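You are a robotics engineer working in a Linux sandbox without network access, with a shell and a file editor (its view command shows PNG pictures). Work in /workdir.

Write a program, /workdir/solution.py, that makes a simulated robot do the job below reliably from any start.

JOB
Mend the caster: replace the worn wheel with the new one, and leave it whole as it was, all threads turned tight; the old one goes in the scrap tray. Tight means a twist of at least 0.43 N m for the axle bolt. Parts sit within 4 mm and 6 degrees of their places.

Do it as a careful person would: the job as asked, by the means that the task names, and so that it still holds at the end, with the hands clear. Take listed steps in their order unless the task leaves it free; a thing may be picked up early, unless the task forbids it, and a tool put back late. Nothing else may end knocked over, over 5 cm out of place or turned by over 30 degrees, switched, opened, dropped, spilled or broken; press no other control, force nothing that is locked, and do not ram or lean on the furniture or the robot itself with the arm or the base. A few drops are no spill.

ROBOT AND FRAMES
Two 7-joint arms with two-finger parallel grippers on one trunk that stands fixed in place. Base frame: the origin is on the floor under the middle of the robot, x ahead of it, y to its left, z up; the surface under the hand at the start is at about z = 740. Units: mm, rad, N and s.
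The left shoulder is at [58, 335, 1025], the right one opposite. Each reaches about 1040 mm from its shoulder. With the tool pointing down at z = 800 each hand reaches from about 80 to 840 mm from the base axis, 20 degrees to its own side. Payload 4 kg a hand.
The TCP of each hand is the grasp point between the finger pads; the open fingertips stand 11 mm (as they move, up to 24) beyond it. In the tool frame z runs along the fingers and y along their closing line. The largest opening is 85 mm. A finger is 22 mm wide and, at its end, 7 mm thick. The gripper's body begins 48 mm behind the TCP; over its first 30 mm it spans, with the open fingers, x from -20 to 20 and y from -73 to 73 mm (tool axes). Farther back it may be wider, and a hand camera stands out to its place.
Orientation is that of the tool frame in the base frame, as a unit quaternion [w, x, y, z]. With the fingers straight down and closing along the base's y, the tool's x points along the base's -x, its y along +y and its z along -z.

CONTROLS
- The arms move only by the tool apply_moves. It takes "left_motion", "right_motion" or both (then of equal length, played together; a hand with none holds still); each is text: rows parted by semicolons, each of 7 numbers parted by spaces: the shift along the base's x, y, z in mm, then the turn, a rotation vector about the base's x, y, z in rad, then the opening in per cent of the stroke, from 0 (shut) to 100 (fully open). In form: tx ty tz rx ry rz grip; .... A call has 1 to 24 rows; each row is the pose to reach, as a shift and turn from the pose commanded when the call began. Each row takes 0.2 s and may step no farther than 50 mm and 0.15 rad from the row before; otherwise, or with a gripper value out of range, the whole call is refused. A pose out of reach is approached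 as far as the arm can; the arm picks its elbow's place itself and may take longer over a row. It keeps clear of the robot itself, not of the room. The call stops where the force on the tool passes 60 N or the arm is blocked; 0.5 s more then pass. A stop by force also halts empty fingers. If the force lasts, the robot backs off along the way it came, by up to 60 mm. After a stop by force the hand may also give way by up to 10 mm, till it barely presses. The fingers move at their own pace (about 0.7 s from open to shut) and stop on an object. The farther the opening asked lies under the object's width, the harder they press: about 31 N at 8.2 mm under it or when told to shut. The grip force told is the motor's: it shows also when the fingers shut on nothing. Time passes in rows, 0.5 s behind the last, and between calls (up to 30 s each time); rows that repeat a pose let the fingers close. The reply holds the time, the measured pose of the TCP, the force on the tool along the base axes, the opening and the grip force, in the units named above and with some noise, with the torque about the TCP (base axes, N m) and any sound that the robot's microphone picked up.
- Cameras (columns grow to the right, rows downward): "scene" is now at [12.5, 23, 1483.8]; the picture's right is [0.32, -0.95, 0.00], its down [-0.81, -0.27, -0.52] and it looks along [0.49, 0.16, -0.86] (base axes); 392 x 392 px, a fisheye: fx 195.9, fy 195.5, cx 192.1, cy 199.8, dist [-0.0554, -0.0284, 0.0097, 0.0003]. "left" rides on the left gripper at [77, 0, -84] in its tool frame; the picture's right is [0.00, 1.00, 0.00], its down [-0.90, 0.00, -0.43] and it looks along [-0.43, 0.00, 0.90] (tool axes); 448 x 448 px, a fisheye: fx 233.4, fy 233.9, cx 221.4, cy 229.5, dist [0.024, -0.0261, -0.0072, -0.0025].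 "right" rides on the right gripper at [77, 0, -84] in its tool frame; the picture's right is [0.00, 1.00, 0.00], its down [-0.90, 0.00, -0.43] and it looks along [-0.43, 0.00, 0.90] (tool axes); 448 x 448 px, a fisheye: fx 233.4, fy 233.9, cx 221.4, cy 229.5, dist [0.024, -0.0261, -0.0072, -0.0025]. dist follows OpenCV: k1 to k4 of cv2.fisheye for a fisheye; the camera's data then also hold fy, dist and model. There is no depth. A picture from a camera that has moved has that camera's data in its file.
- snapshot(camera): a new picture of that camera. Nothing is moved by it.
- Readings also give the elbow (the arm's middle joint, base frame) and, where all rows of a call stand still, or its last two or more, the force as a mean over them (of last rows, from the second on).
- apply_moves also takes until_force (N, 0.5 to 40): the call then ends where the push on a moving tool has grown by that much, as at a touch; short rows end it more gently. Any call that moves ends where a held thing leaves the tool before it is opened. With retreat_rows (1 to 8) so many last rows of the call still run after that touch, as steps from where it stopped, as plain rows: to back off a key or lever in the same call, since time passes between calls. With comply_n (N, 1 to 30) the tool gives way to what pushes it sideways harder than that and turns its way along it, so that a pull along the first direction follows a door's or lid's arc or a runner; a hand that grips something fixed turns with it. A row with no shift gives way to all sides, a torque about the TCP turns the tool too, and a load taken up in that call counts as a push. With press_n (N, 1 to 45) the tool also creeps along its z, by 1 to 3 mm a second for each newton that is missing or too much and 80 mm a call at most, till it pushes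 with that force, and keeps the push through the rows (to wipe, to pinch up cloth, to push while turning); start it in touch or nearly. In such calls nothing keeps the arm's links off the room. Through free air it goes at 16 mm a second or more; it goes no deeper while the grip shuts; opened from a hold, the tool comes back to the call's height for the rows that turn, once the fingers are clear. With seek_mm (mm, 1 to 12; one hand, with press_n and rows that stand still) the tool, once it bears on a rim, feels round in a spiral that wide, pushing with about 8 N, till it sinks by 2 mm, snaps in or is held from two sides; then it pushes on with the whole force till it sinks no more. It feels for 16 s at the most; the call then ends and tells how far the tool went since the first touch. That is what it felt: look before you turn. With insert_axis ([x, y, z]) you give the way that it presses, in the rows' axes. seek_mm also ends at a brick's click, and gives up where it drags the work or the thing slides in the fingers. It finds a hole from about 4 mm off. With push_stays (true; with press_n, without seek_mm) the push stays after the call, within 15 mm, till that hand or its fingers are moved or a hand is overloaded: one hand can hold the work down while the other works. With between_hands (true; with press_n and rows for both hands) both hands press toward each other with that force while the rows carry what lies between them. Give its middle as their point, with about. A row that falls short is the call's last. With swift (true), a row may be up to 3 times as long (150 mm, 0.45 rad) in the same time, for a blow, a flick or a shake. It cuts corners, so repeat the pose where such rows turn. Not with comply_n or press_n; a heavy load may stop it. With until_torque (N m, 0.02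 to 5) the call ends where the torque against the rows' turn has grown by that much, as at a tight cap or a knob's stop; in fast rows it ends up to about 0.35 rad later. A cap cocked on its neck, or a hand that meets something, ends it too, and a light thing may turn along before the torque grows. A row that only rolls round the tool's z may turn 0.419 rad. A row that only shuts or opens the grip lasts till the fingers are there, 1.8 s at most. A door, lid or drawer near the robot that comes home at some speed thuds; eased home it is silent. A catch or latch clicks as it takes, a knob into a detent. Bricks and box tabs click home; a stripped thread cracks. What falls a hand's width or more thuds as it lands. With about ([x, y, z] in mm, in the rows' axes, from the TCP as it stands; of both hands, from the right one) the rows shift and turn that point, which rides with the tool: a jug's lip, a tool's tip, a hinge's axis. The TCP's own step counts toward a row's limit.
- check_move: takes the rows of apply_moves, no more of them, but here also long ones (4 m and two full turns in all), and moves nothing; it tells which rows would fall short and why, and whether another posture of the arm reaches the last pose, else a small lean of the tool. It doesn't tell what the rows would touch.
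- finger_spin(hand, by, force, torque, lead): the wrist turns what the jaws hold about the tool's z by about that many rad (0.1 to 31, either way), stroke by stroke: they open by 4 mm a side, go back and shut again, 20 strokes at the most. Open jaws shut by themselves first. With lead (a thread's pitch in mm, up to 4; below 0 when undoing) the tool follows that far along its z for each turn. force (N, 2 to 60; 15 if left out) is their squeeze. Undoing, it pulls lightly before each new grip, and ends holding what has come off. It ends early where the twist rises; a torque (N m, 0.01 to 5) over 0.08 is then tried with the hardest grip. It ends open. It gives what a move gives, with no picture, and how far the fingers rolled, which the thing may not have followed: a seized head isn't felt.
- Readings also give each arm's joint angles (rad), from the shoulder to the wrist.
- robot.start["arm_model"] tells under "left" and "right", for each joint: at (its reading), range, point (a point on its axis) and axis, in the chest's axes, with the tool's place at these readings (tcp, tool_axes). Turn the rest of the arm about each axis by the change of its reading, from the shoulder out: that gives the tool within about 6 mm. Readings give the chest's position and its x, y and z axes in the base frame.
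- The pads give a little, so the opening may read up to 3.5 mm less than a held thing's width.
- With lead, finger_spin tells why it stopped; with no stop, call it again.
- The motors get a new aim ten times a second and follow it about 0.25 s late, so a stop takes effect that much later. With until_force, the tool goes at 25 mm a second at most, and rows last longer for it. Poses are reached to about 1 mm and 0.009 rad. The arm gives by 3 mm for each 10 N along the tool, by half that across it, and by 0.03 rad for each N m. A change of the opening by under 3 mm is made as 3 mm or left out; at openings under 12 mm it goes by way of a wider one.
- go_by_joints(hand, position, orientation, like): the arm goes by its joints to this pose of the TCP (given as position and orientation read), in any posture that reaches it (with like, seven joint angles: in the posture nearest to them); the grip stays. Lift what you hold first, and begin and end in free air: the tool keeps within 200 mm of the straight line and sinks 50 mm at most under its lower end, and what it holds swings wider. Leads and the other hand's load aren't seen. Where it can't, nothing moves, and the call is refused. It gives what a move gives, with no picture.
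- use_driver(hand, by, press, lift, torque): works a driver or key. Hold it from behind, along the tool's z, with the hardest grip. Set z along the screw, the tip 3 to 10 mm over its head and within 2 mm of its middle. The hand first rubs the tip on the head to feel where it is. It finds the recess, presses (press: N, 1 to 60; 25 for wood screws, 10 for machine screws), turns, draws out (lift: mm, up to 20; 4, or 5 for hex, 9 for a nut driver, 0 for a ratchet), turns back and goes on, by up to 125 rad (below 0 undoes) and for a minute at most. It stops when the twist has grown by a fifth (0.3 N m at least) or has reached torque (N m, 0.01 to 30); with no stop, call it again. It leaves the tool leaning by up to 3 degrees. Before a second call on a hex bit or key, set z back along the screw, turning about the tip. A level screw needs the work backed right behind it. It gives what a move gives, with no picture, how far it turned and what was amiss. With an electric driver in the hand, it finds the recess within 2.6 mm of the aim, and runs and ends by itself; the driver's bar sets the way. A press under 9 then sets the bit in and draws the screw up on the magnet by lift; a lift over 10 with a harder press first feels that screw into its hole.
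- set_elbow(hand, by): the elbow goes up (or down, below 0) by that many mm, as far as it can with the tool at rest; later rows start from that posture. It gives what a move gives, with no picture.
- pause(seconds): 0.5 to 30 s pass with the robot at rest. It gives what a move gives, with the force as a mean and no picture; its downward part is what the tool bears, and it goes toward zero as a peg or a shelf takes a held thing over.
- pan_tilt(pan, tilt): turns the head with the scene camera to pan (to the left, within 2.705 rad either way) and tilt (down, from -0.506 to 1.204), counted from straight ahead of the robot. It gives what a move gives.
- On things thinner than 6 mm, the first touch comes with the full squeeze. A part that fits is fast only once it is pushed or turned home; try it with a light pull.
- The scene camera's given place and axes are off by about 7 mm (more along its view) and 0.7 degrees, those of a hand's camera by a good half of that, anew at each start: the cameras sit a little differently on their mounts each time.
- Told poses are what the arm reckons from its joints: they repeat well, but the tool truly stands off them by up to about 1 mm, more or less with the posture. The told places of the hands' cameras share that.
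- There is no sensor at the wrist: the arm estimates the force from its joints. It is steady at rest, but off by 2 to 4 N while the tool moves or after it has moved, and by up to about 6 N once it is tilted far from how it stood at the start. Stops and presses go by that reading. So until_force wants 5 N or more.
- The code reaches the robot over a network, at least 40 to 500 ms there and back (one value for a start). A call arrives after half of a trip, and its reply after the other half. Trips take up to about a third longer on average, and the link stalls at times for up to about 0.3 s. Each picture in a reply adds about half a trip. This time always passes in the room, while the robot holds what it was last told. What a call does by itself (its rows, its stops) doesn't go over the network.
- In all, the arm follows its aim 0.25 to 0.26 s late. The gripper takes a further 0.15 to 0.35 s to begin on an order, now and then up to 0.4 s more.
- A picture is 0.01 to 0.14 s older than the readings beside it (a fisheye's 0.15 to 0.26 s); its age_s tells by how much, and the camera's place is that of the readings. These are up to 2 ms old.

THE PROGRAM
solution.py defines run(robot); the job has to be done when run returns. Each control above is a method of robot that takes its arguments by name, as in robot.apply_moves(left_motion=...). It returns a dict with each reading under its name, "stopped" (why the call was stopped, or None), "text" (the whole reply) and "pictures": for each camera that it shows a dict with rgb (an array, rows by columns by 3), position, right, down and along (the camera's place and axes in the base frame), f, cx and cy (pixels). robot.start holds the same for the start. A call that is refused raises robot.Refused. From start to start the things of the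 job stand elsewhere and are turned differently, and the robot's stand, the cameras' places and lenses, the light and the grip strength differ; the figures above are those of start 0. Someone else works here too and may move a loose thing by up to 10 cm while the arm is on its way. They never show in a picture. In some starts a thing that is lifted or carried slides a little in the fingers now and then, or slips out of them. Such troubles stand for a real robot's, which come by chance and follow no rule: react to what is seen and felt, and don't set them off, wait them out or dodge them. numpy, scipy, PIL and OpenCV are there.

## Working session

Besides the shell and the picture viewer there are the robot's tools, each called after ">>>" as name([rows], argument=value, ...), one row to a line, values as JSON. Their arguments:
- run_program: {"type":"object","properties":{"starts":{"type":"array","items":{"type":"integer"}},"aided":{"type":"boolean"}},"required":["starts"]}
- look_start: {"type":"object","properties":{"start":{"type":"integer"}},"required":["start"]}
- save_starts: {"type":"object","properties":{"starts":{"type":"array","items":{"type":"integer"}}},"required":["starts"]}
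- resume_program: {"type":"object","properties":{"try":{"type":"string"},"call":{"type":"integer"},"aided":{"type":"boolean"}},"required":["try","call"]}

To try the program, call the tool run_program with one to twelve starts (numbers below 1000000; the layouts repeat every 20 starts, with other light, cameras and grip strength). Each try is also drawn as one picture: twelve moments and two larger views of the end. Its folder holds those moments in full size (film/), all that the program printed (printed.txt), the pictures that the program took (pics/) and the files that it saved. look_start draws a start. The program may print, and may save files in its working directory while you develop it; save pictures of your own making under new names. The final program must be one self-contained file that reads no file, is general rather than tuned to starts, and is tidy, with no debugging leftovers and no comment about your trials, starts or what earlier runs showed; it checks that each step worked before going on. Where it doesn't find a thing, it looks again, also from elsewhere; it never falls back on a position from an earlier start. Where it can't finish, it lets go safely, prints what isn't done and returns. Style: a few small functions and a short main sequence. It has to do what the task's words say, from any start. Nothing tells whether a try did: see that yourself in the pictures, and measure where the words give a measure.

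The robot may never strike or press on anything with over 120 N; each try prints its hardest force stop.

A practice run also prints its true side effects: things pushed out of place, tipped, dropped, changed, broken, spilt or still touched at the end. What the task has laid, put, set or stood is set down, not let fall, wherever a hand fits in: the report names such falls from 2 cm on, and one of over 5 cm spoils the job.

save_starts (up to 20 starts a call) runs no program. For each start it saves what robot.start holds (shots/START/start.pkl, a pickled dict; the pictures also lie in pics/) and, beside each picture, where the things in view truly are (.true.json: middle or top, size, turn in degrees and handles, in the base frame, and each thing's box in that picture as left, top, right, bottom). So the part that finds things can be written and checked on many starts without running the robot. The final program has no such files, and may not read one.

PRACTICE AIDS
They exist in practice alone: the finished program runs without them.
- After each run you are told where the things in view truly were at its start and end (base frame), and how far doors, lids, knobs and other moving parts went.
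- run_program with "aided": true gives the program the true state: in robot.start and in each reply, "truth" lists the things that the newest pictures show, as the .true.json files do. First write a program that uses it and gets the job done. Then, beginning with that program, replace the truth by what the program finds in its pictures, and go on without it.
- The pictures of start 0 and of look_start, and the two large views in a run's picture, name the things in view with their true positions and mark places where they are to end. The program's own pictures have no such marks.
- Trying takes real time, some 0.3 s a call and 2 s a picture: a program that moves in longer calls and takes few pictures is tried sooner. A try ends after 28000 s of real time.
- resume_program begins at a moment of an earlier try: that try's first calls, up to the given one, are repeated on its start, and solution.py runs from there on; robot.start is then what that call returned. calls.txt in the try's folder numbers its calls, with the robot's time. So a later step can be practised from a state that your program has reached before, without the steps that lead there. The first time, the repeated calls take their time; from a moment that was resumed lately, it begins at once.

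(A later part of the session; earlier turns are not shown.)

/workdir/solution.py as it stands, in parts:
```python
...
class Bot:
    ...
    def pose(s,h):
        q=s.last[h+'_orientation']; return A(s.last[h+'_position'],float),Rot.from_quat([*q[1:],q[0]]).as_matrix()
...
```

View /tmp/m.png

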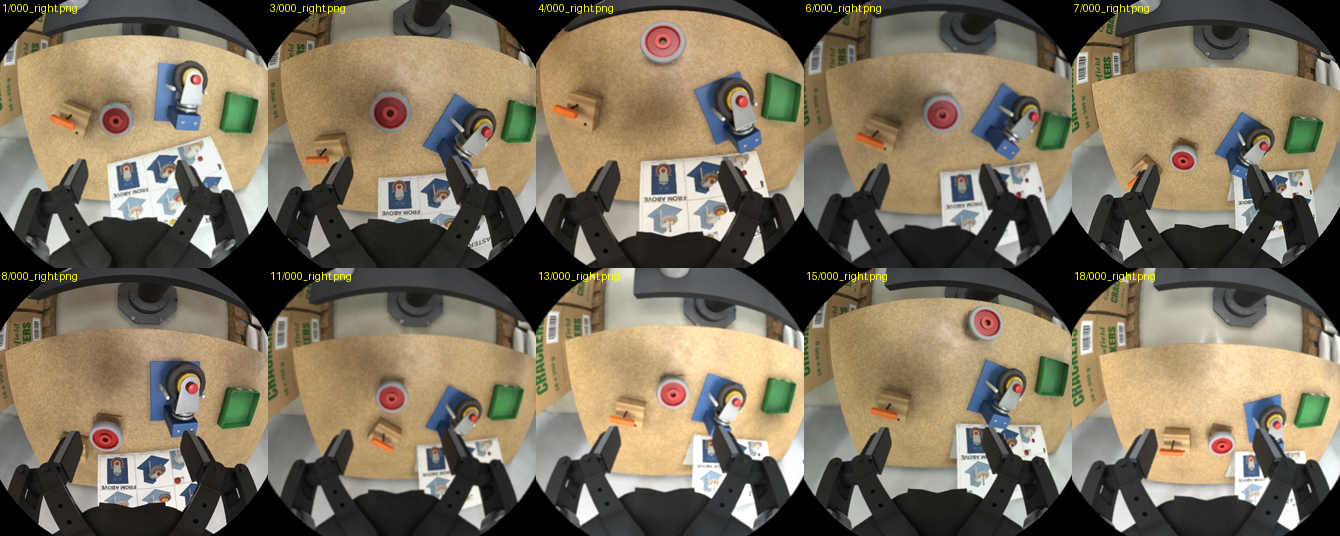

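```bash
mkdir -p /workdir/src && cd /workdir && cat > src/a_base.py <<'EOF'
"""Replaces the worn wheel of a caster.

The right hand does all work from above and all the looking. The wheels are too wide for
the jaws, so they are carried by the rim in a level grip, by whichever arm has room for it.
"""
import cv2
import numpy as np
from scipy.optimize import least_squares
from scipy.spatial.transform import Rotation

# Heights in the base frame and sizes of the parts, in mm.
TABLE = 740
TRAY_FLOOR, TRAY_RIM = TABLE + 4, TABLE + 40
BLOCK_TOP, KEY_TOP = TABLE + 50, TABLE + 120
STAND_WHEEL, FORK_WHEEL = TABLE + 69, TABLE + 86
FORK_TOP, COVER_TOP = TABLE + 114, TABLE + 132
HALF_WHEEL = 14
KEY_LENGTH, BOLT_LENGTH = 112, 70
FINGERTIP = 24
CAMERA = np.array([77.0, 0.0, -84.0])
UP = np.array([0.0, 0.0, 1.0])


class Miss(Exception):
    """A step did not have the effect that it should have."""


class Dropped(Miss):
    """The held thing has left the fingers."""


def expect(condition, message):
    if not condition:
        raise Miss(message)


# ---------------------------------------------------------------- geometry

def unit(v):
    return v / np.linalg.norm(v)


def heading(azimuth):
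    return np.array([np.cos(azimuth), np.sin(azimuth), 0.0])


def azimuth_of(v):
    return np.arctan2(v[1], v[0])


def wrap(angle):
    return (angle + np.pi) % (2 * np.pi) - np.pi


def at(point, z):
    return np.array([point[0], point[1], z], float)


def apart(a, b):
    return np.hypot(a[0] - b[0], a[1] - b[1])


def cross(a, b):
    return np.array([a[1] * b[2] - a[2] * b[1], a[2] * b[0] - a[0] * b[2], a[0] * b[1] - a[1] * b[0]])


def turned(rotation_vector):
    return Rotation.from_rotvec(rotation_vector).as_matrix()


def frame(z, x):
    z = unit(z)
    x = unit(x - z * (x @ z))
    return np.array([x, cross(z, x), z]).T


def down(azimuth):
    """Fingers straight down, the camera standing out toward the azimuth."""
    return frame(-UP, heading(azimuth))


def shoulder(side):
    return np.array([60.0, 330.0 if side == 'left' else -330.0, 1025.0])


def euler_zyz(m):
    return np.arctan2(m[1, 2], m[0, 2]), np.arccos(np.clip(m[2, 2], -1, 1)), np.arctan2(m[2, 1], -m[2, 0])


def posture(side, position, axes):
    """Joint angles, elbow and wrist for a tool pose, with the elbow at its highest."""
    upper, fore, hand = 420.8, 314.4, 309.5
    wrist = position - hand * axes[:, 2]
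    line = unit(wrist - shoulder(side))
    span = np.clip(np.linalg.norm(wrist - shoulder(side)), 120, upper + fore - 0.1)
    along = (upper ** 2 - fore ** 2 + span ** 2) / (2 * span)
    arm = along * line + np.sqrt(upper ** 2 - along ** 2) * unit(UP - line * line[2])
    forearm = span * line - arm
    a1, a2, a3 = euler_zyz(frame(arm, forearm))
    a5, a6, a7 = euler_zyz(frame(forearm, -arm).T @ axes * [-1, -1, 1])
    s = 1 if side == 'left' else -1
    joints = np.array([-s * a1, a2, s * a3, np.arccos(unit(arm) @ unit(forearm)), s * a5, a6, s * a7])
    return joints, shoulder(side) + arm, wrist


EOF
cat > src/b_arm.py <<'EOF'
# ---------------------------------------------------------------- moving

class Arm:
    """One arm, with its newest readings."""

    def __init__(self, robot, side):
        self.robot, self.side, self.reply = robot, side, robot.start
        self.opening = self.read('finger_gap')
        self.holding = False
        self.camera_error = np.zeros((2, 2))

    def read(self, name):
        return self.reply[f'{self.side}_{name}']

    @property
    def position(self):
        return np.array(self.read('position'), float)

    @property
    def axes(self):
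        return Rotation.from_quat(np.roll(self.read('orientation'), -1)).as_matrix()

    def rows(self, steps, **options):
        """Plays rows of shift and turn; tells whether the call was stopped."""
        grip = min(100.0, self.opening / 0.85)
        text = '; '.join(' '.join(f'{v:.4f}' for v in (*step, grip)) for step in steps)
        self.reply = self.robot.apply_moves(**{f'{self.side}_motion': text}, **options)
        if self.holding and (self.read('finger_gap') < 4 or 'left the tool' in (self.reply['stopped'] or '')):
            self.holding = False
            raise Dropped('it slipped out of the fingers')
        return bool(self.reply['stopped'])

    def follow(self, poses, step=45, **options):
        """Goes through the poses in straight lines; tells whether it was stopped on the way."""
        path = [(self.position, self.axes)]
        for position, axes in poses:
            start, start_axes = path[-1]
            turn = Rotation.from_matrix(axes @ start_axes.T).as_rotvec()
            count = int(max(np.linalg.norm(position - start) / step, np.linalg.norm(turn) / 0.14)) + 1
            path += [(start + (position - start) * t, turned(turn * t) @ start_axes)
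                     for t in np.arange(1, count + 1) / count]
        for first in range(0, len(path) - 1, 24):
            (start, start_axes), *part = path[first:first + 25]
            steps = [(*(p - start), *Rotation.from_matrix(a @ start_axes.T).as_rotvec()) for p, a in part]
            if self.rows(steps, **options):
                return True
        return False

    def move(self, *poses, step=45, **options):
        stopped = self.follow(poses, step, **options)
        expect(not stopped, 'the hand met something on its way')
        expect(np.linalg.norm(self.position - poses[-1][0]) < 12, 'a pose is out of reach')

    def settle(self, position, axes):
        """Takes out what is left of the error in the pose."""
        for _ in range(3):
            self.move((position, axes))
            if np.linalg.norm(self.position - position) < 0.5:
                break

    def shift(self, offset, **options):
        self.move((self.position + offset, self.axes), **options)

    def touch(self, position, axes, force=5):
        """Goes slowly toward the position; tells whether it met something."""
        return self.follow([(position, axes)], step=4, until_force=force)

    def roll(self, angle, step=0.4, **options):
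        """Turns about the vertical, the fingers pointing down."""
        count = int(abs(angle) / step) + 1
        return self.rows([(0, 0, 0, 0, 0, angle * (i + 1) / count) for i in range(count)], **options)

    def open(self, gap):
        self.holding, self.opening = False, gap
        self.rows([np.zeros(6)])

    def grasp(self, width, name):
        self.open(0)
        self.holding = abs(self.read('finger_gap') - width) < 4
        expect(self.holding, f'the fingers did not get hold of the {name}')

    def travel(self, position, axes, height=TABLE + 185):
        """Goes up to a clear height, across and down, turning the way that the wrist allows."""
        height = max(height, position[2])
        start = at(self.position, max(self.position[2], height))
        end = at(position, height)
        poses = [(start, self.axes)]
        wrist_turn = posture(self.side, end, axes)[0][6] - self.read('joint angles')[6]
        if abs(wrist_turn) > 2:
            sign = 1 if self.side == 'left' else -1
            poses.append(((start + end) / 2, self.axes @ turned(UP * sign * wrist_turn / 2)))
        self.move(*poses, (end, axes), (position, axes))

    def swing(self, position, axes):
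        """Goes to a pose in free air by the joints, ending with the elbow up."""
        try:
            self.reply = self.robot.go_by_joints(
                hand=self.side, position=position.tolist(),
                orientation=np.roll(Rotation.from_matrix(axes).as_quat(), 1).tolist(),
                like=posture(self.side, position, axes)[0].tolist())
        except self.robot.Refused:
            self.travel(position, axes)
            self.reply = self.robot.set_elbow(hand=self.side, by=300)
        expect(np.linalg.norm(self.position - position) < 12, 'a pose is out of reach')

    def outward(self, point):
        return azimuth_of(point - shoulder(self.side))

    def park(self):
        position = shoulder(self.side) * [1, 1.42, 1] + [320, 0, 150]
        self.swing(position, down(self.outward(position)))


EOF
cat > dev/t1.py <<'EOF'
def run(robot):
    import json
    r=Arm(robot,'right'); l=Arm(robot,'left'); l.park(); log=[]
    def snap(tag):
        x=robot.snapshot(camera='right'); log.append(tag); return {t['name']:t for t in x['truth'] if 'centre' in t}
    def look(p,d,az,tag):
        R=down(az); q=p+UP*d-R@CAMERA; r.travel(q,R); r.settle(q,R); return snap(tag)
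    r.swing(np.array([440,-120,1150.]),down(r.outward(np.array([440,-120,0]))+2.2)); th=snap('survey')
    r.travel(np.array([400,-120,1150.]),down(0.)); th={**snap('survey2'),**th}
    r.travel(np.array([500,-300,1120.]),down(0.)); th={**snap('survey3'),**th}
    C=lambda n,z:at(th[n]['centre'],z)
    w=C('new wheel',823); o=r.outward(w)
    for d,a in ((170,-1.6),(250,-1.6),(250,0),(170,0),(170,1.6),(250,1.6)): th.update(look(w,d,o+a,f'wheel{d}'))
    k=C('hex key',860); th.update(look(k,170,r.outward(k),'key')); th.update(look(C('tool block',790),220,r.outward(k),'block'))
    a=C('worn wheel',854); th.update(look(a,170,r.outward(a),'axle'))
    json.dump({'log':log,'truth':th},open('log.json','w'))
    if abs(a[0]-421)<2:
      for z in (830,1000):
        for y in (-60,0,60):
          for x in range(120,-41,-20):
            az=np.radians(170); R=frame(-heading(az),cross(UP,heading(az))); p=np.array([x,y,z])+R[:,2]*309.5
            row=lambda p,R:' '.join('%.3f'%v for v in (*(p-r.position),*Rotation.from_matrix(R@r.axes.T).as_rotvec(),50))
            t=robot.check_move(right_motion=row(p+[150,0,0],R)+';'+row(p,R))['text']
            if 'short' in t: print(z,y,x,t[40:130]); break
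EOF
cat src/a_base.py src/b_arm.py dev/t1.py > solution.py
```

```text
(no output)
```

>>> run_program(starts=[4,7,11,18], aided=true)

```text
start 4: the program ran to its end; ended at 72 s after 74 calls; force stops 0; side effects: none; picture: runs/031_start4/film.png
truly, at the start (base frame, mm): caster holder middle [470.0, 69.0, 799.0], turned -64.0 degrees; new wheel middle [300.0, -121.0, 809.0], turned -105.0 degrees; thread guard middle [421.0, 45.0, 834.0], turned -64.0 degrees; bolt cover middle [421.0, 45.0, 863.0], turned -64.0 degrees; worn wheel middle [421.0, 45.0, 826.0], turned -64.0 degrees; scrap tray top [410.0, 280.0, 744.0], turned -90.0 degrees; wheel stand middle [300.0, -121.0, 770.0], turned -105.0 degrees; hex key middle [437.0, -368.0, 804.0], turned -110.0 degrees; scrap tray middle [410.0, 280.0, 760.0], turned -90.0 degrees; leaflet middle [730.0, 14.0, 873.0], turned -85.0 degrees; tool block middle [459.0, -366.0, 765.0], turned -110.0 degrees
truly, at the end (base frame, mm): caster holder middle [470.0, 69.0, 799.0], turned -64.0 degrees; new wheel middle [300.0, -121.0, 809.0], turned -105.0 degrees; thread guard middle [421.0, 45.0, 834.0], turned -64.0 degrees; bolt cover middle [421.0, 45.0, 863.0], turned -64.0 degrees; worn wheel middle [421.0, 45.0, 826.0], turned -64.0 degrees; scrap tray top [410.0, 280.0, 744.0], turned -90.0 degrees; wheel stand middle [300.0, -121.0, 770.0], turned -105.0 degrees; scrap tray middle [410.0, 280.0, 760.0], turned -90.0 degrees; leaflet middle [730.0, 14.0, 873.0], turned -85.0 degrees; hex key middle [437.0, -368.0, 804.0], turned -110.0 degrees; tool block middle [459.0, -366.0, 765.0], turned -110.0 degrees
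830 -60 120 ow 1: joint 4, 5 at its end (1 is at the shoulder); short by 125.0 mm and 1.344 rad; anoth
830 0 60 1: joint 4 at its end (1 is at the shoulder); short by 91.0 mm and 1.326 rad; another post
830 60 -20 ow 1: joint 4 at its end (1 is at the shoulder); short by 63.0 mm and 1.344 rad; no clear 
1000 -60 100 1: joint 4 at its end (1 is at the shoulder); short by 85.0 mm and 1.065 rad; another post
1000 0 40 ow 1: joint 4, 7 at its end (1 is at the shoulder); short by 53.0 mm and 0.995 rad; anothe
1000 60 -20 2: the arm would meet the robot's body; short by 22.0 mm and 0.0 rad; no clear posture rea

start 7: the program ran to its end; ended at 60 s after 46 calls; force stops 0; side effects: none; picture: runs/031_start7/film.png
truly, at the start (base frame, mm): caster holder middle [596.0, 12.0, 799.0], turned -119.0 degrees; new wheel middle [625.0, -210.0, 809.0], turned -113.0 degrees; thread guard middle [548.0, 38.0, 834.0], turned -119.0 degrees; bolt cover middle [548.0, 38.0, 863.0], turned -119.0 degrees; worn wheel middle [548.0, 38.0, 826.0], turned -119.0 degrees; scrap tray top [560.0, 280.0, 744.0], turned -90.0 degrees; scrap tray middle [560.0, 280.0, 760.0], turned -90.0 degrees; wheel stand middle [625.0, -210.0, 770.0], turned -113.0 degrees
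truly, at the end (base frame, mm): caster holder middle [596.0, 12.0, 799.0], turned -119.0 degrees; new wheel middle [625.0, -210.0, 809.0], turned -113.0 degrees; thread guard middle [548.0, 38.0, 834.0], turned -119.0 degrees; bolt cover middle [548.0, 38.0, 863.0], turned -119.0 degrees; worn wheel middle [548.0, 38.0, 826.0], turned -119.0 degrees; scrap tray top [560.0, 280.0, 744.0], turned -90.0 degrees; wheel stand middle [625.0, -210.0, 770.0], turned -113.0 degrees; scrap tray middle [560.0, 280.0, 760.0], turned -90.0 degrees; leaflet middle [848.0, 190.0, 873.0], turned -92.0 degrees

start 11: the program ran to its end; ended at 56 s after 43 calls; force stops 0; side effects: none; picture: runs/031_start11/film.png
truly, at the start (base frame, mm): caster holder middle [615.0, 74.0, 799.0], turned -113.0 degrees; new wheel middle [518.0, -154.0, 809.0], turned -89.0 degrees; thread guard middle [565.0, 96.0, 834.0], turned -113.0 degrees; bolt cover middle [565.0, 96.0, 863.0], turned -113.0 degrees; worn wheel middle [565.0, 96.0, 826.0], turned -113.0 degrees; scrap tray top [560.0, 330.0, 744.0], turned -90.0 degrees; hex key middle [671.0, -189.0, 804.0], turned -126.0 degrees; wheel stand middle [518.0, -154.0, 770.0], turned -89.0 degrees; scrap tray middle [560.0, 330.0, 760.0], turned -90.0 degrees; tool block middle [693.0, -192.0, 765.0], turned -126.0 degrees
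truly, at the end (base frame, mm): caster holder middle [615.0, 74.0, 799.0], turned -113.0 degrees; new wheel middle [518.0, -154.0, 809.0], turned -89.0 degrees; thread guard middle [565.0, 96.0, 834.0], turned -113.0 degrees; bolt cover middle [565.0, 96.0, 863.0], turned -113.0 degrees; worn wheel middle [565.0, 96.0, 826.0], turned -113.0 degrees; scrap tray top [560.0, 330.0, 744.0], turned -90.0 degrees; wheel stand middle [518.0, -154.0, 770.0], turned -89.0 degrees; hex key middle [671.0, -189.0, 804.0], turned -126.0 degrees; scrap tray middle [560.0, 330.0, 760.0], turned -90.0 degrees; tool block middle [693.0, -192.0, 765.0], turned -126.0 degrees; leaflet middle [860.0, 155.0, 873.0], turned -89.0 degrees

start 18: the program ran to its end; ended at 56 s after 44 calls; force stops 0; side effects: none; picture: runs/031_start18/film.png
truly, at the start (base frame, mm): caster holder middle [657.0, -58.0, 799.0], turned -75.0 degrees; new wheel middle [712.0, -235.0, 809.0], turned -104.0 degrees; thread guard middle [604.0, -73.0, 834.0], turned -75.0 degrees; bolt cover middle [604.0, -73.0, 863.0], turned -75.0 degrees; worn wheel middle [604.0, -73.0, 826.0], turned -75.0 degrees; scrap tray top [610.0, 180.0, 744.0], turned -90.0 degrees; hex key middle [716.0, -411.0, 804.0], turned -92.0 degrees; scrap tray middle [610.0, 180.0, 760.0], turned -90.0 degrees; wheel stand middle [712.0, -235.0, 770.0], turned -104.0 degrees
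truly, at the end (base frame, mm): caster holder middle [657.0, -58.0, 799.0], turned -75.0 degrees; new wheel middle [712.0, -235.0, 809.0], turned -104.0 degrees; thread guard middle [604.0, -73.0, 834.0], turned -75.0 degrees; bolt cover middle [604.0, -73.0, 863.0], turned -75.0 degrees; worn wheel middle [604.0, -73.0, 826.0], turned -75.0 degrees; scrap tray top [610.0, 180.0, 744.0], turned -90.0 degrees; wheel stand middle [712.0, -235.0, 770.0], turned -104.0 degrees; scrap tray middle [610.0, 180.0, 760.0], turned -90.0 degrees; hex key middle [716.0, -411.0, 804.0], turned -92.0 degrees; tool block middle [736.0, -402.0, 765.0], turned -92.0 degrees; leaflet middle [937.0, 33.0, 873.0], turned -97.0 degrees
```

```bash
cd /workdir && cat src/a_base.py && cat src/b_arm.py && cat dev/t1.py && ls runs | tail -8 && ls runs/031_start4 runs/031_start4/pics
```

```text
"""Replaces the worn wheel of a caster.

The right hand does all work from above and all the looking. The wheels are too wide for
the jaws, so they are carried by the rim in a level grip, by whichever arm has room for it.
"""
import cv2
import numpy as np
from scipy.optimize import least_squares
from scipy.spatial.transform import Rotation

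# Heights in the base frame and sizes of the parts, in mm.
TABLE = 740
TRAY_FLOOR, TRAY_RIM = TABLE + 4, TABLE + 40
BLOCK_TOP, KEY_TOP = TABLE + 50, TABLE + 120
STAND_WHEEL, FORK_WHEEL = TABLE + 69, TABLE + 86
FORK_TOP, COVER_TOP = TABLE + 114, TABLE + 132
HALF_WHEEL = 14
KEY_LENGTH, BOLT_LENGTH = 112, 70
FINGERTIP = 24
CAMERA = np.array([77.0, 0.0, -84.0])
UP = np.array([0.0, 0.0, 1.0])


class Miss(Exception):
    """A step did not have the effect that it should have."""


class Dropped(Miss):
    """The held thing has left the fingers."""


def expect(condition, message):
    if not condition:
        raise Miss(message)


# ---------------------------------------------------------------- geometry

def unit(v):
    return v / np.linalg.norm(v)


def heading(azimuth):
    return np.array([np.cos(azimuth), np.sin(azimuth), 0.0])


def azimuth_of(v):
    return np.arctan2(v[1], v[0])


def wrap(angle):
    return (angle + np.pi) % (2 * np.pi) - np.pi


def at(point, z):
    return np.array([point[0], point[1], z], float)


def apart(a, b):
    return np.hypot(a[0] - b[0], a[1] - b[1])


def cross(a, b):
    return np.array([a[1] * b[2] - a[2] * b[1], a[2] * b[0] - a[0] * b[2], a[0] * b[1] - a[1] * b[0]])


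def turned(rotation_vector):
    return Rotation.from_rotvec(rotation_vector).as_matrix()


def frame(z, x):
    z = unit(z)
    x = unit(x - z * (x @ z))
    return np.array([x, cross(z, x), z]).T


def down(azimuth):
    """Fingers straight down, the camera standing out toward the azimuth."""
    return frame(-UP, heading(azimuth))


def shoulder(side):
    return np.array([60.0, 330.0 if side == 'left' else -330.0, 1025.0])


def euler_zyz(m):
    return np.arctan2(m[1, 2], m[0, 2]), np.arccos(np.clip(m[2, 2], -1, 1)), np.arctan2(m[2, 1], -m[2, 0])


def posture(side, position, axes):
    """Joint angles, elbow and wrist for a tool pose, with the elbow at its highest."""
    upper, fore, hand = 420.8, 314.4, 309.5
    wrist = position - hand * axes[:, 2]
    line = unit(wrist - shoulder(side))
    span = np.clip(np.linalg.norm(wrist - shoulder(side)), 120, upper + fore - 0.1)
    along = (upper ** 2 - fore ** 2 + span ** 2) / (2 * span)
    arm = along * line + np.sqrt(upper ** 2 - along ** 2) * unit(UP - line * line[2])
    forearm = span * line - arm
    a1, a2, a3 = euler_zyz(frame(arm, forearm))
    a5, a6, a7 = euler_zyz(frame(forearm, -arm).T @ axes * [-1, -1, 1])
    s = 1 if side == 'left' else -1
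    joints = np.array([-s * a1, a2, s * a3, np.arccos(unit(arm) @ unit(forearm)), s * a5, a6, s * a7])
    return joints, shoulder(side) + arm, wrist


# ---------------------------------------------------------------- moving

class Arm:
    """One arm, with its newest readings."""

    def __init__(self, robot, side):
        self.robot, self.side, self.reply = robot, side, robot.start
        self.opening = self.read('finger_gap')
        self.holding = False
        self.camera_error = np.zeros((2, 2))

    def read(self, name):
        return self.reply[f'{self.side}_{name}']

    @property
    def position(self):
        return np.array(self.read('position'), float)

    @property
    def axes(self):
        return Rotation.from_quat(np.roll(self.read('orientation'), -1)).as_matrix()

    def rows(self, steps, **options):
        """Plays rows of shift and turn; tells whether the call was stopped."""
        grip = min(100.0, self.opening / 0.85)
        text = '; '.join(' '.join(f'{v:.4f}' for v in (*step, grip)) for step in steps)
        self.reply = self.robot.apply_moves(**{f'{self.side}_motion': text}, **options)
        if self.holding and (self.read('finger_gap') < 4 or 'left the tool' in (self.reply['stopped'] or '')):
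            self.holding = False
            raise Dropped('it slipped out of the fingers')
        return bool(self.reply['stopped'])

    def follow(self, poses, step=45, **options):
        """Goes through the poses in straight lines; tells whether it was stopped on the way."""
        path = [(self.position, self.axes)]
        for position, axes in poses:
            start, start_axes = path[-1]
            turn = Rotation.from_matrix(axes @ start_axes.T).as_rotvec()
            count = int(max(np.linalg.norm(position - start) / step, np.linalg.norm(turn) / 0.14)) + 1
            path += [(start + (position - start) * t, turned(turn * t) @ start_axes)
                     for t in np.arange(1, count + 1) / count]
        for first in range(0, len(path) - 1, 24):
            (start, start_axes), *part = path[first:first + 25]
            steps = [(*(p - start), *Rotation.from_matrix(a @ start_axes.T).as_rotvec()) for p, a in part]
            if self.rows(steps, **options):
                return True
        return False

    def move(self, *poses, step=45, **options):
        stopped = self.follow(poses, step, **options)
        expect(not stopped, 'the hand met something on its way')
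        expect(np.linalg.norm(self.position - poses[-1][0]) < 12, 'a pose is out of reach')

    def settle(self, position, axes):
        """Takes out what is left of the error in the pose."""
        for _ in range(3):
            self.move((position, axes))
            if np.linalg.norm(self.position - position) < 0.5:
                break

    def shift(self, offset, **options):
        self.move((self.position + offset, self.axes), **options)

    def touch(self, position, axes, force=5):
        """Goes slowly toward the position; tells whether it met something."""
        return self.follow([(position, axes)], step=4, until_force=force)

    def roll(self, angle, step=0.4, **options):
        """Turns about the vertical, the fingers pointing down."""
        count = int(abs(angle) / step) + 1
        return self.rows([(0, 0, 0, 0, 0, angle * (i + 1) / count) for i in range(count)], **options)

    def open(self, gap):
        self.holding, self.opening = False, gap
        self.rows([np.zeros(6)])

    def grasp(self, width, name):
        self.open(0)
        self.holding = abs(self.read('finger_gap') - width) < 4
        expect(self.holding, f'the fingers did not get hold of the {name}')

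    def travel(self, position, axes, height=TABLE + 185):
        """Goes up to a clear height, across and down, turning the way that the wrist allows."""
        height = max(height, position[2])
        start = at(self.position, max(self.position[2], height))
        end = at(position, height)
        poses = [(start, self.axes)]
        wrist_turn = posture(self.side, end, axes)[0][6] - self.read('joint angles')[6]
        if abs(wrist_turn) > 2:
            sign = 1 if self.side == 'left' else -1
            poses.append(((start + end) / 2, self.axes @ turned(UP * sign * wrist_turn / 2)))
        self.move(*poses, (end, axes), (position, axes))

    def swing(self, position, axes):
        """Goes to a pose in free air by the joints, ending with the elbow up."""
        try:
            self.reply = self.robot.go_by_joints(
                hand=self.side, position=position.tolist(),
                orientation=np.roll(Rotation.from_matrix(axes).as_quat(), 1).tolist(),
                like=posture(self.side, position, axes)[0].tolist())
        except self.robot.Refused:
            self.travel(position, axes)
            self.reply = self.robot.set_elbow(hand=self.side, by=300)
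        expect(np.linalg.norm(self.position - position) < 12, 'a pose is out of reach')

    def outward(self, point):
        return azimuth_of(point - shoulder(self.side))

    def park(self):
        position = shoulder(self.side) * [1, 1.42, 1] + [320, 0, 150]
        self.swing(position, down(self.outward(position)))


def run(robot):
    import json
    r=Arm(robot,'right'); l=Arm(robot,'left'); l.park(); log=[]
    def snap(tag):
        x=robot.snapshot(camera='right'); log.append(tag); return {t['name']:t for t in x['truth'] if 'centre' in t}
    def look(p,d,az,tag):
        R=down(az); q=p+UP*d-R@CAMERA; r.travel(q,R); r.settle(q,R); return snap(tag)
    r.swing(np.array([440,-120,1150.]),down(r.outward(np.array([440,-120,0]))+2.2)); th=snap('survey')
    r.travel(np.array([400,-120,1150.]),down(0.)); th={**snap('survey2'),**th}
    r.travel(np.array([500,-300,1120.]),down(0.)); th={**snap('survey3'),**th}
    C=lambda n,z:at(th[n]['centre'],z)
    w=C('new wheel',823); o=r.outward(w)
    for d,a in ((170,-1.6),(250,-1.6),(250,0),(170,0),(170,1.6),(250,1.6)): th.update(look(w,d,o+a,f'wheel{d}'))
    k=C('hex key',860); th.update(look(k,170,r.outward(k),'key')); th.update(look(C('tool block',790),220,r.outward(k),'block'))
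    a=C('worn wheel',854); th.update(look(a,170,r.outward(a),'axle'))
    json.dump({'log':log,'truth':th},open('log.json','w'))
    if abs(a[0]-421)<2:
      for z in (830,1000):
        for y in (-60,0,60):
          for x in range(120,-41,-20):
            az=np.radians(170); R=frame(-heading(az),cross(UP,heading(az))); p=np.array([x,y,z])+R[:,2]*309.5
            row=lambda p,R:' '.join('%.3f'%v for v in (*(p-r.position),*Rotation.from_matrix(R@r.axes.T).as_rotvec(),50))
            t=robot.check_move(right_motion=row(p+[150,0,0],R)+';'+row(p,R))['text']
            if 'short' in t: print(z,y,x,t[40:130]); break
027_start2
028_start2
029_start2
030_start2
031_start11
031_start18
031_start4
031_start7
runs/031_start4:
calls.txt
film
film.png
log.json
pics
printed.txt
solution.py

runs/031_start4/pics:
000_left.json
000_left.png
000_right.json
000_right.png
000_scene.json
000_scene.png
004_right.json
004_right.png
007_right.json
007_right.png
009_right.json
009_right.png
015_right.json
015_right.png
019_right.json
019_right.png
025_right.json
025_right.png
031_right.json
031_right.png
037_right.json
037_right.png
040_right.json
040_right.png
046_right.json
046_right.png
050_right.json
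050_right.png
056_right.json
056_right.png
```

```bash
cd /workdir && cat dev/cam.py dev/mont.py dev/kin.py; cat dev/plan.py; ls dev; ls shots/0 shots/0/pics
```

```text
import numpy as np, cv2, json
from PIL import Image
A=np.array
def loadpic(f):
    d=json.load(open(f.replace('.png','.json'))); d={k:(A(v) if isinstance(v,list) else v) for k,v in d.items()}
    d['rgb']=A(Image.open(f).convert('RGB')); return d
def proj(c,P):
    P=A(P,float); v=P-c['position']; x,y,z=v@c['right'],v@c['down'],v@c['along']
    r=np.hypot(x,y)+1e-9; t=np.arctan2(r,z); k=c['dist']; td=t*(1+k[0]*t**2+k[1]*t**4+k[2]*t**6+k[3]*t**8)
    return np.stack([c['cx']+c['f']*td*x/r,c['cy']+c['fy']*td*y/r],-1)
def ray(c,uv):
    uv=A(uv,float); x=(uv[...,0]-c['cx'])/c['f']; y=(uv[...,1]-c['cy'])/c['fy']; td=np.hypot(x,y)+1e-9; t=td.copy(); k=c['dist']
    for _ in range(12): t=td/(1+k[0]*t**2+k[1]*t**4+k[2]*t**6+k[3]*t**8)
    s=np.sin(t)/td
    return (s*x)[...,None]*c['right']+(s*y)[...,None]*c['down']+np.cos(t)[...,None]*c['along']
def plane(c,o,ex,ey,half,res=0.2,hy=None):
    hy=hy or half
    u=np.arange(-half,half,res); v=np.arange(-hy,hy,res); U,V=np.meshgrid(u,v)
    P=A(o,float)+U[...,None]*A(ex,float)+V[...,None]*A(ey,float)
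    m=proj(c,P).astype(np.float32)
    return cv2.remap(c['rgb'],m[...,0],m[...,1],cv2.INTER_CUBIC)
def grid(im,half,res,hy=None,step=10,gamma=1.0):
    hy=hy or half
    im=(255*(im/255.)**gamma).astype(np.uint8).copy()
    for a in range(-int(half//step)*step,int(half)+1,step):
        x=int(round((a+half)/res)); 
        for b in range(-int(hy//step)*step,int(hy)+1,step):
            y=int(round((b+hy)/res)); cv2.drawMarker(im,(x,y),(0,255,255) if a and b else (0,255,0),cv2.MARKER_CROSS,5,1)
    return im
import sys
from PIL import Image, ImageDraw
# mont.py out cols scale [crop l,t,r,b|-] files...
out,cols,sc,crop=sys.argv[1],int(sys.argv[2]),float(sys.argv[3]),sys.argv[4]
ims=[]
for f in sys.argv[5:]:
    c=crop
    if '@' in f: f,c=f.split('@')
    im=Image.open(f).convert('RGB')
    if c!='-': im=im.crop(tuple(map(int,c.split(','))))
    im=im.resize((int(im.width*sc),int(im.height*sc)),Image.BICUBIC)
    ImageDraw.Draw(im).text((2,2),'/'.join(f.split('/')[-3::2]),fill=(255,255,0))
    ims.append(im)
w=max(i.width for i in ims);h=max(i.height for i in ims)
M=Image.new('RGB',(w*cols,h*((len(ims)+cols-1)//cols)))
for k,i in enumerate(ims): M.paste(i,(k%cols*w,k//cols*h))
M.save(out)
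import numpy as np, pickle, json
from scipy.spatial.transform import Rotation as Rot
A=np.array
def rotm(a,t):
    K=A([[0,-a[2],a[1]],[a[2],0,-a[0]],[-a[1],a[0],0]]); return np.eye(3)+np.sin(t)*K+(1-np.cos(t))*K@K
class Arm:
    def __init__(s,start,h):
        m=start['arm_model'][h]; c=A(start['chest position'])
        s.at=A(m['at']); s.rng=A(m['range']); s.pt=A(m['point'])+c; s.ax=A(m['axis']); s.ax/=np.linalg.norm(s.ax,axis=1)[:,None]
        s.tcp=A(m['tcp'])+c; s.R=Rot.from_matrix(A(m['tool_axes']).T).as_matrix()
    def fk(s,q):
        R=np.eye(3); t=np.zeros(3); P=[];X=[]
        for i in range(7):
            P.append(R@s.pt[i]+t); X.append(R@s.ax[i])
            r=rotm(s.ax[i],q[i]-s.at[i]); t=t+R@(s.pt[i]-r@s.pt[i]); R=R@r
        return R@s.tcp+t,R@s.R,A(P),A(X)
    def ik(s,p,R,q,it=60):
        q=A(q,float)
        for _ in range(it):
            p0,R0,P,X=s.fk(q)
            e=np.r_[(p-p0)/300,Rot.from_matrix(R@R0.T).as_rotvec()]
            if np.abs(e).max()<1e-3: return q
            J=np.r_[np.cross(X,p0-P).T/300,X.T]
            d=J.T@np.linalg.solve(J@J.T+1e-3*np.eye(6),e)
            q=np.clip(q+d*min(1,0.5/np.abs(d).max()),s.rng[:,0],s.rng[:,1])
        return None
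def load(s):
    d=pickle.load(open(f'/workdir/shots/{s}/start.pkl','rb')); th={}
    for c in ['scene','right','left']:
        for t in json.load(open(f'/workdir/shots/{s}/pics/000_{c}.true.json'))['things']:
            if 'centre' in t: th[t['name']]=t
    return d,th
import sys; sys.path.insert(0,'/workdir/dev')
from lib0 import *
from kin import load
def dirv(a): return A([np.cos(a),np.sin(a),0])
HAND=A([[x,s*y,z,r] for s in(-1,1) for x,y,z,r in [(0,22,-5,11),(0,34,-35,14),(8,50,-60,14),(-8,50,-60,14),(8,50,-85,14),(-8,50,-85,14),(60,27,-168,22)]]
  +[[0,0,z,43] for z in(-110,-140)]+[[0,0,z,47] for z in(-175,-210,-245,-280)]+[[0,0,-310,55],[80,0,-88,24],[62,0,-120,18]])
def gap(P,r,obs):
    m=np.inf
    for c,yaw,hx,hy,top in obs:
        d=P[:,:2]-c[:2]; u=np.abs(d@dirv(yaw)[:2])-hx; v=np.abs(d@dirv(yaw+np.pi/2)[:2])-hy
        m=min(m,(np.sqrt(np.maximum(u,0)**2+np.maximum(v,0)**2+np.maximum(P[:,2]-top,0)**2)-r).min())
    return m
def jm(h,p,R):
    q=posture(h,p,R); S=A([60,330 if h=='left' else -330,1024.7]); D=np.linalg.norm(p-309.5*R[:,2]-S)
    return min(2.53-q[3],2.04-abs(q[5]),2.2-q[1],3.05-abs(q[4]),3.05-abs(q[6]),(725-D)/100)
def level(az,pitch,side):
    e=dirv(az); return frame(-e*np.cos(pitch)-A([0,0,1])*np.sin(pitch),side*np.cross([0,0,1],e))
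def score(h,c,az,pitch,side,obs,back=0):
    R=level(az,pitch,side); p=c+dirv(az)*(36+back)-R[:,2]*20
    P=HAND[:,:3]@R.T+p
    return jm(h,p,R),gap(P,HAND[:,3],obs)
def world(th):
    hc=A(th['caster holder']['centre']); fr=np.radians(th['caster holder']['yaw']+270)
    k=A(th['hex key']['centre']); ky=np.radians(th['hex key']['yaw']); blk=k-10*dirv(ky)+20*dirv(ky+np.pi/2)
    ax=A(th['worn wheel']['centre']); w=A(th['new wheel']['centre'])
    base=[(A([0,0]),0,3000,3000,735),(A([0,0]),0,60,60,2000),(A([60,330]),0,55,55,1000),(A([60,-330]),0,55,55,1000),(A([0,ax[1]+1750]),0,700,1000,2000),(A([0,ax[1]-1750]),0,700,1000,2000),
      (A(th['scrap tray']['centre']),0,75,85,780),(blk,ky,50,50,790),(k,ky,40,10,860),(ax-110*dirv(fr),fr,45,38,860),(ax+[430,0,0],0,200,300,1005)]
    return ax,fr,w,base
if __name__=='__main__':
  for s in range(20):
    d,th=load(s)
    if 'hex key' not in th: th['hex key']={'centre':[700,-400,804],'yaw':-90}
    ax,fr,w,base=world(th); f=dirv(fr); out='%2d'%s
    for h in('left','right'):
      for pitch in (0,10,20):
        best=(-99,)
        for az in range(-95,96,5):
            for side in(-1,1):
                a=fr+np.radians(az); obs=base+[(w,0,45,45,823)]
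                v=A([score(h,c,a,np.radians(pitch),side,obs) for c in(ax,ax+45*f,ax+85*f)]).min(0)
                best=max(best,(min(v[0]*100,v[1]),round(np.degrees(a)),side))
        out+=' %s%d:%3d@%3d'%(h[0],pitch,best[0],best[1])
    out+=' | new'
    for h in('left','right'):
        AZ=np.radians(np.arange(60,320,5)); best=(-99,)
        for side in(-1,1):
            cast=[(ax,0,45,45,872)]
            pick=[A([score(h,w,a,0.09,side,base+cast,b) for b in(0,30)]).min(0) for a in AZ]; pick=[min(v[0]*100,v[1]+5) for v in pick]
            put=[A([score(h,c,a,0,side,base+[(w,0,12,12,801)],b) for c,b in((ax,0),(ax,30),(ax+45*f,0),(ax+85*f,0))]).min(0) if abs(a-fr)<1.66 else A([-9,-9]) for a in AZ]; put=[min(v[0]*100,v[1]) for v in put]
            cand=sorted([(min(pick[i],put[j]),i,j) for i in range(len(AZ)) for j in range(len(AZ)) if min(pick[i],put[j])>0],reverse=True)
            for v,i,j in cand[:300]:
                if v<=best[0]: break
                for t in(0,.2,.4,.6,.8,1):
                    c=w+(ax+85*f-w)*t; c[2]=850; m=score(h,c,AZ[i]+(AZ[j]-AZ[i])*t,0,side,base[:6]); v=min(v,m[0]*100,m[1])
                best=max(best,(v,round(np.degrees(AZ[i])),round(np.degrees(AZ[j]))))
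        out+=' %s %s'%(h[0],'%3d %d>%d'%best if len(best)>1 else ' --')
    print(out,flush=True)
cam.py
e1.py
e2.py
e3.py
e4.py
e5.py
e6.py
e7.py
feas.py
kin.py
lib0.py
mont.py
plan.py
t1.py
shots/0:
pics
start.pkl

shots/0/pics:
000_left.json
000_left.png
000_left.true.json
000_right.json
000_right.png
000_right.true.json
000_scene.json
000_scene.png
000_scene.true.json
```

```bash
cd /workdir && python dev/mont.py /tmp/m.png 4 0.9 - $(ls runs/031_start4/pics/0*_right.png | tail -12) && cat runs/031_start4/log.json | head -c 2500; cat runs/031_start4/pics/015_right.json
```

```text
{"log": ["survey", "survey2", "survey3", "wheel170", "wheel250", "wheel250", "wheel170", "wheel170", "wheel250", "key", "block", "axle"], "truth": {"caster holder": {"name": "caster holder", "centre": [470.0, 69.0, 799.0], "size": [150.0, 190.0, 118.0], "yaw": -64.0, "tilt": 0, "foot_top_z": [740.0, 858.0]}, "new wheel": {"name": "new wheel", "centre": [300.0, -121.0, 809.0], "size": [100.0, 100.0, 28.0], "yaw": -105.0, "tilt": 0, "foot_top_z": [795.0, 823.0]}, "thread guard": {"name": "thread guard", "centre": [421.0, 45.0, 834.0], "size": [56.0, 56.0, 28.0], "yaw": -64.0, "tilt": 0, "foot_top_z": [820.0, 848.0]}, "bolt cover": {"name": "bolt cover", "centre": [421.0, 45.0, 863.0], "size": [25.0, 25.0, 18.0], "yaw": -64.0, "tilt": 0, "foot_top_z": [854.0, 872.0]}, "worn wheel": {"name": "worn wheel", "centre": [421.0, 45.0, 826.0], "size": [100.0, 100.0, 28.0], "yaw": -64.0, "tilt": 0, "foot_top_z": [812.0, 840.0]}, "hex key": {"name": "hex key", "centre": [437.0, -368.0, 804.0], "size": [80.0, 18.0, 112.0], "yaw": -110.0, "tilt": 0, "foot_top_z": [748.0, 860.0]}, "tool block": {"name": "tool block", "centre": [459.0, -366.0, 765.0], "size": [100.0, 100.0, 50.0], "yaw": -110.0, "tilt": 0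, "foot_top_z": [740.0, 790.0]}, "wheel stand": {"name": "wheel stand", "centre": [300.0, -121.0, 770.0], "size": [80.0, 80.0, 61.0], "yaw": -105.0, "tilt": 0, "foot_top_z": [740.0, 801.0]}, "scrap tray": {"name": "scrap tray", "centre": [410.0, 280.0, 760.0], "size": [170.0, 150.0, 40.0], "yaw": -90.0, "tilt": 0, "foot_top_z": [740.0, 780.0]}, "leaflet": {"name": "leaflet", "centre": [730.0, 14.0, 873.0], "size": [420.0, 193.0, 265.0], "yaw": -85.0, "tilt": 0, "foot_top_z": [740.0, 1005.0]}}}{"position": [299.5, -121.0, 993.1], "right": [-0.7758, -0.631, -0.0004], "down": [-0.5698, 0.7002, 0.4302], "along": [-0.2712, 0.334, -0.9027], "f": 233.4, "cx": 221.4, "cy": 229.5, "fy": 233.9, "dist": [0.024, -0.0261, -0.0072, -0.0025], "model": "fisheye", "age_s": 0.164}
```

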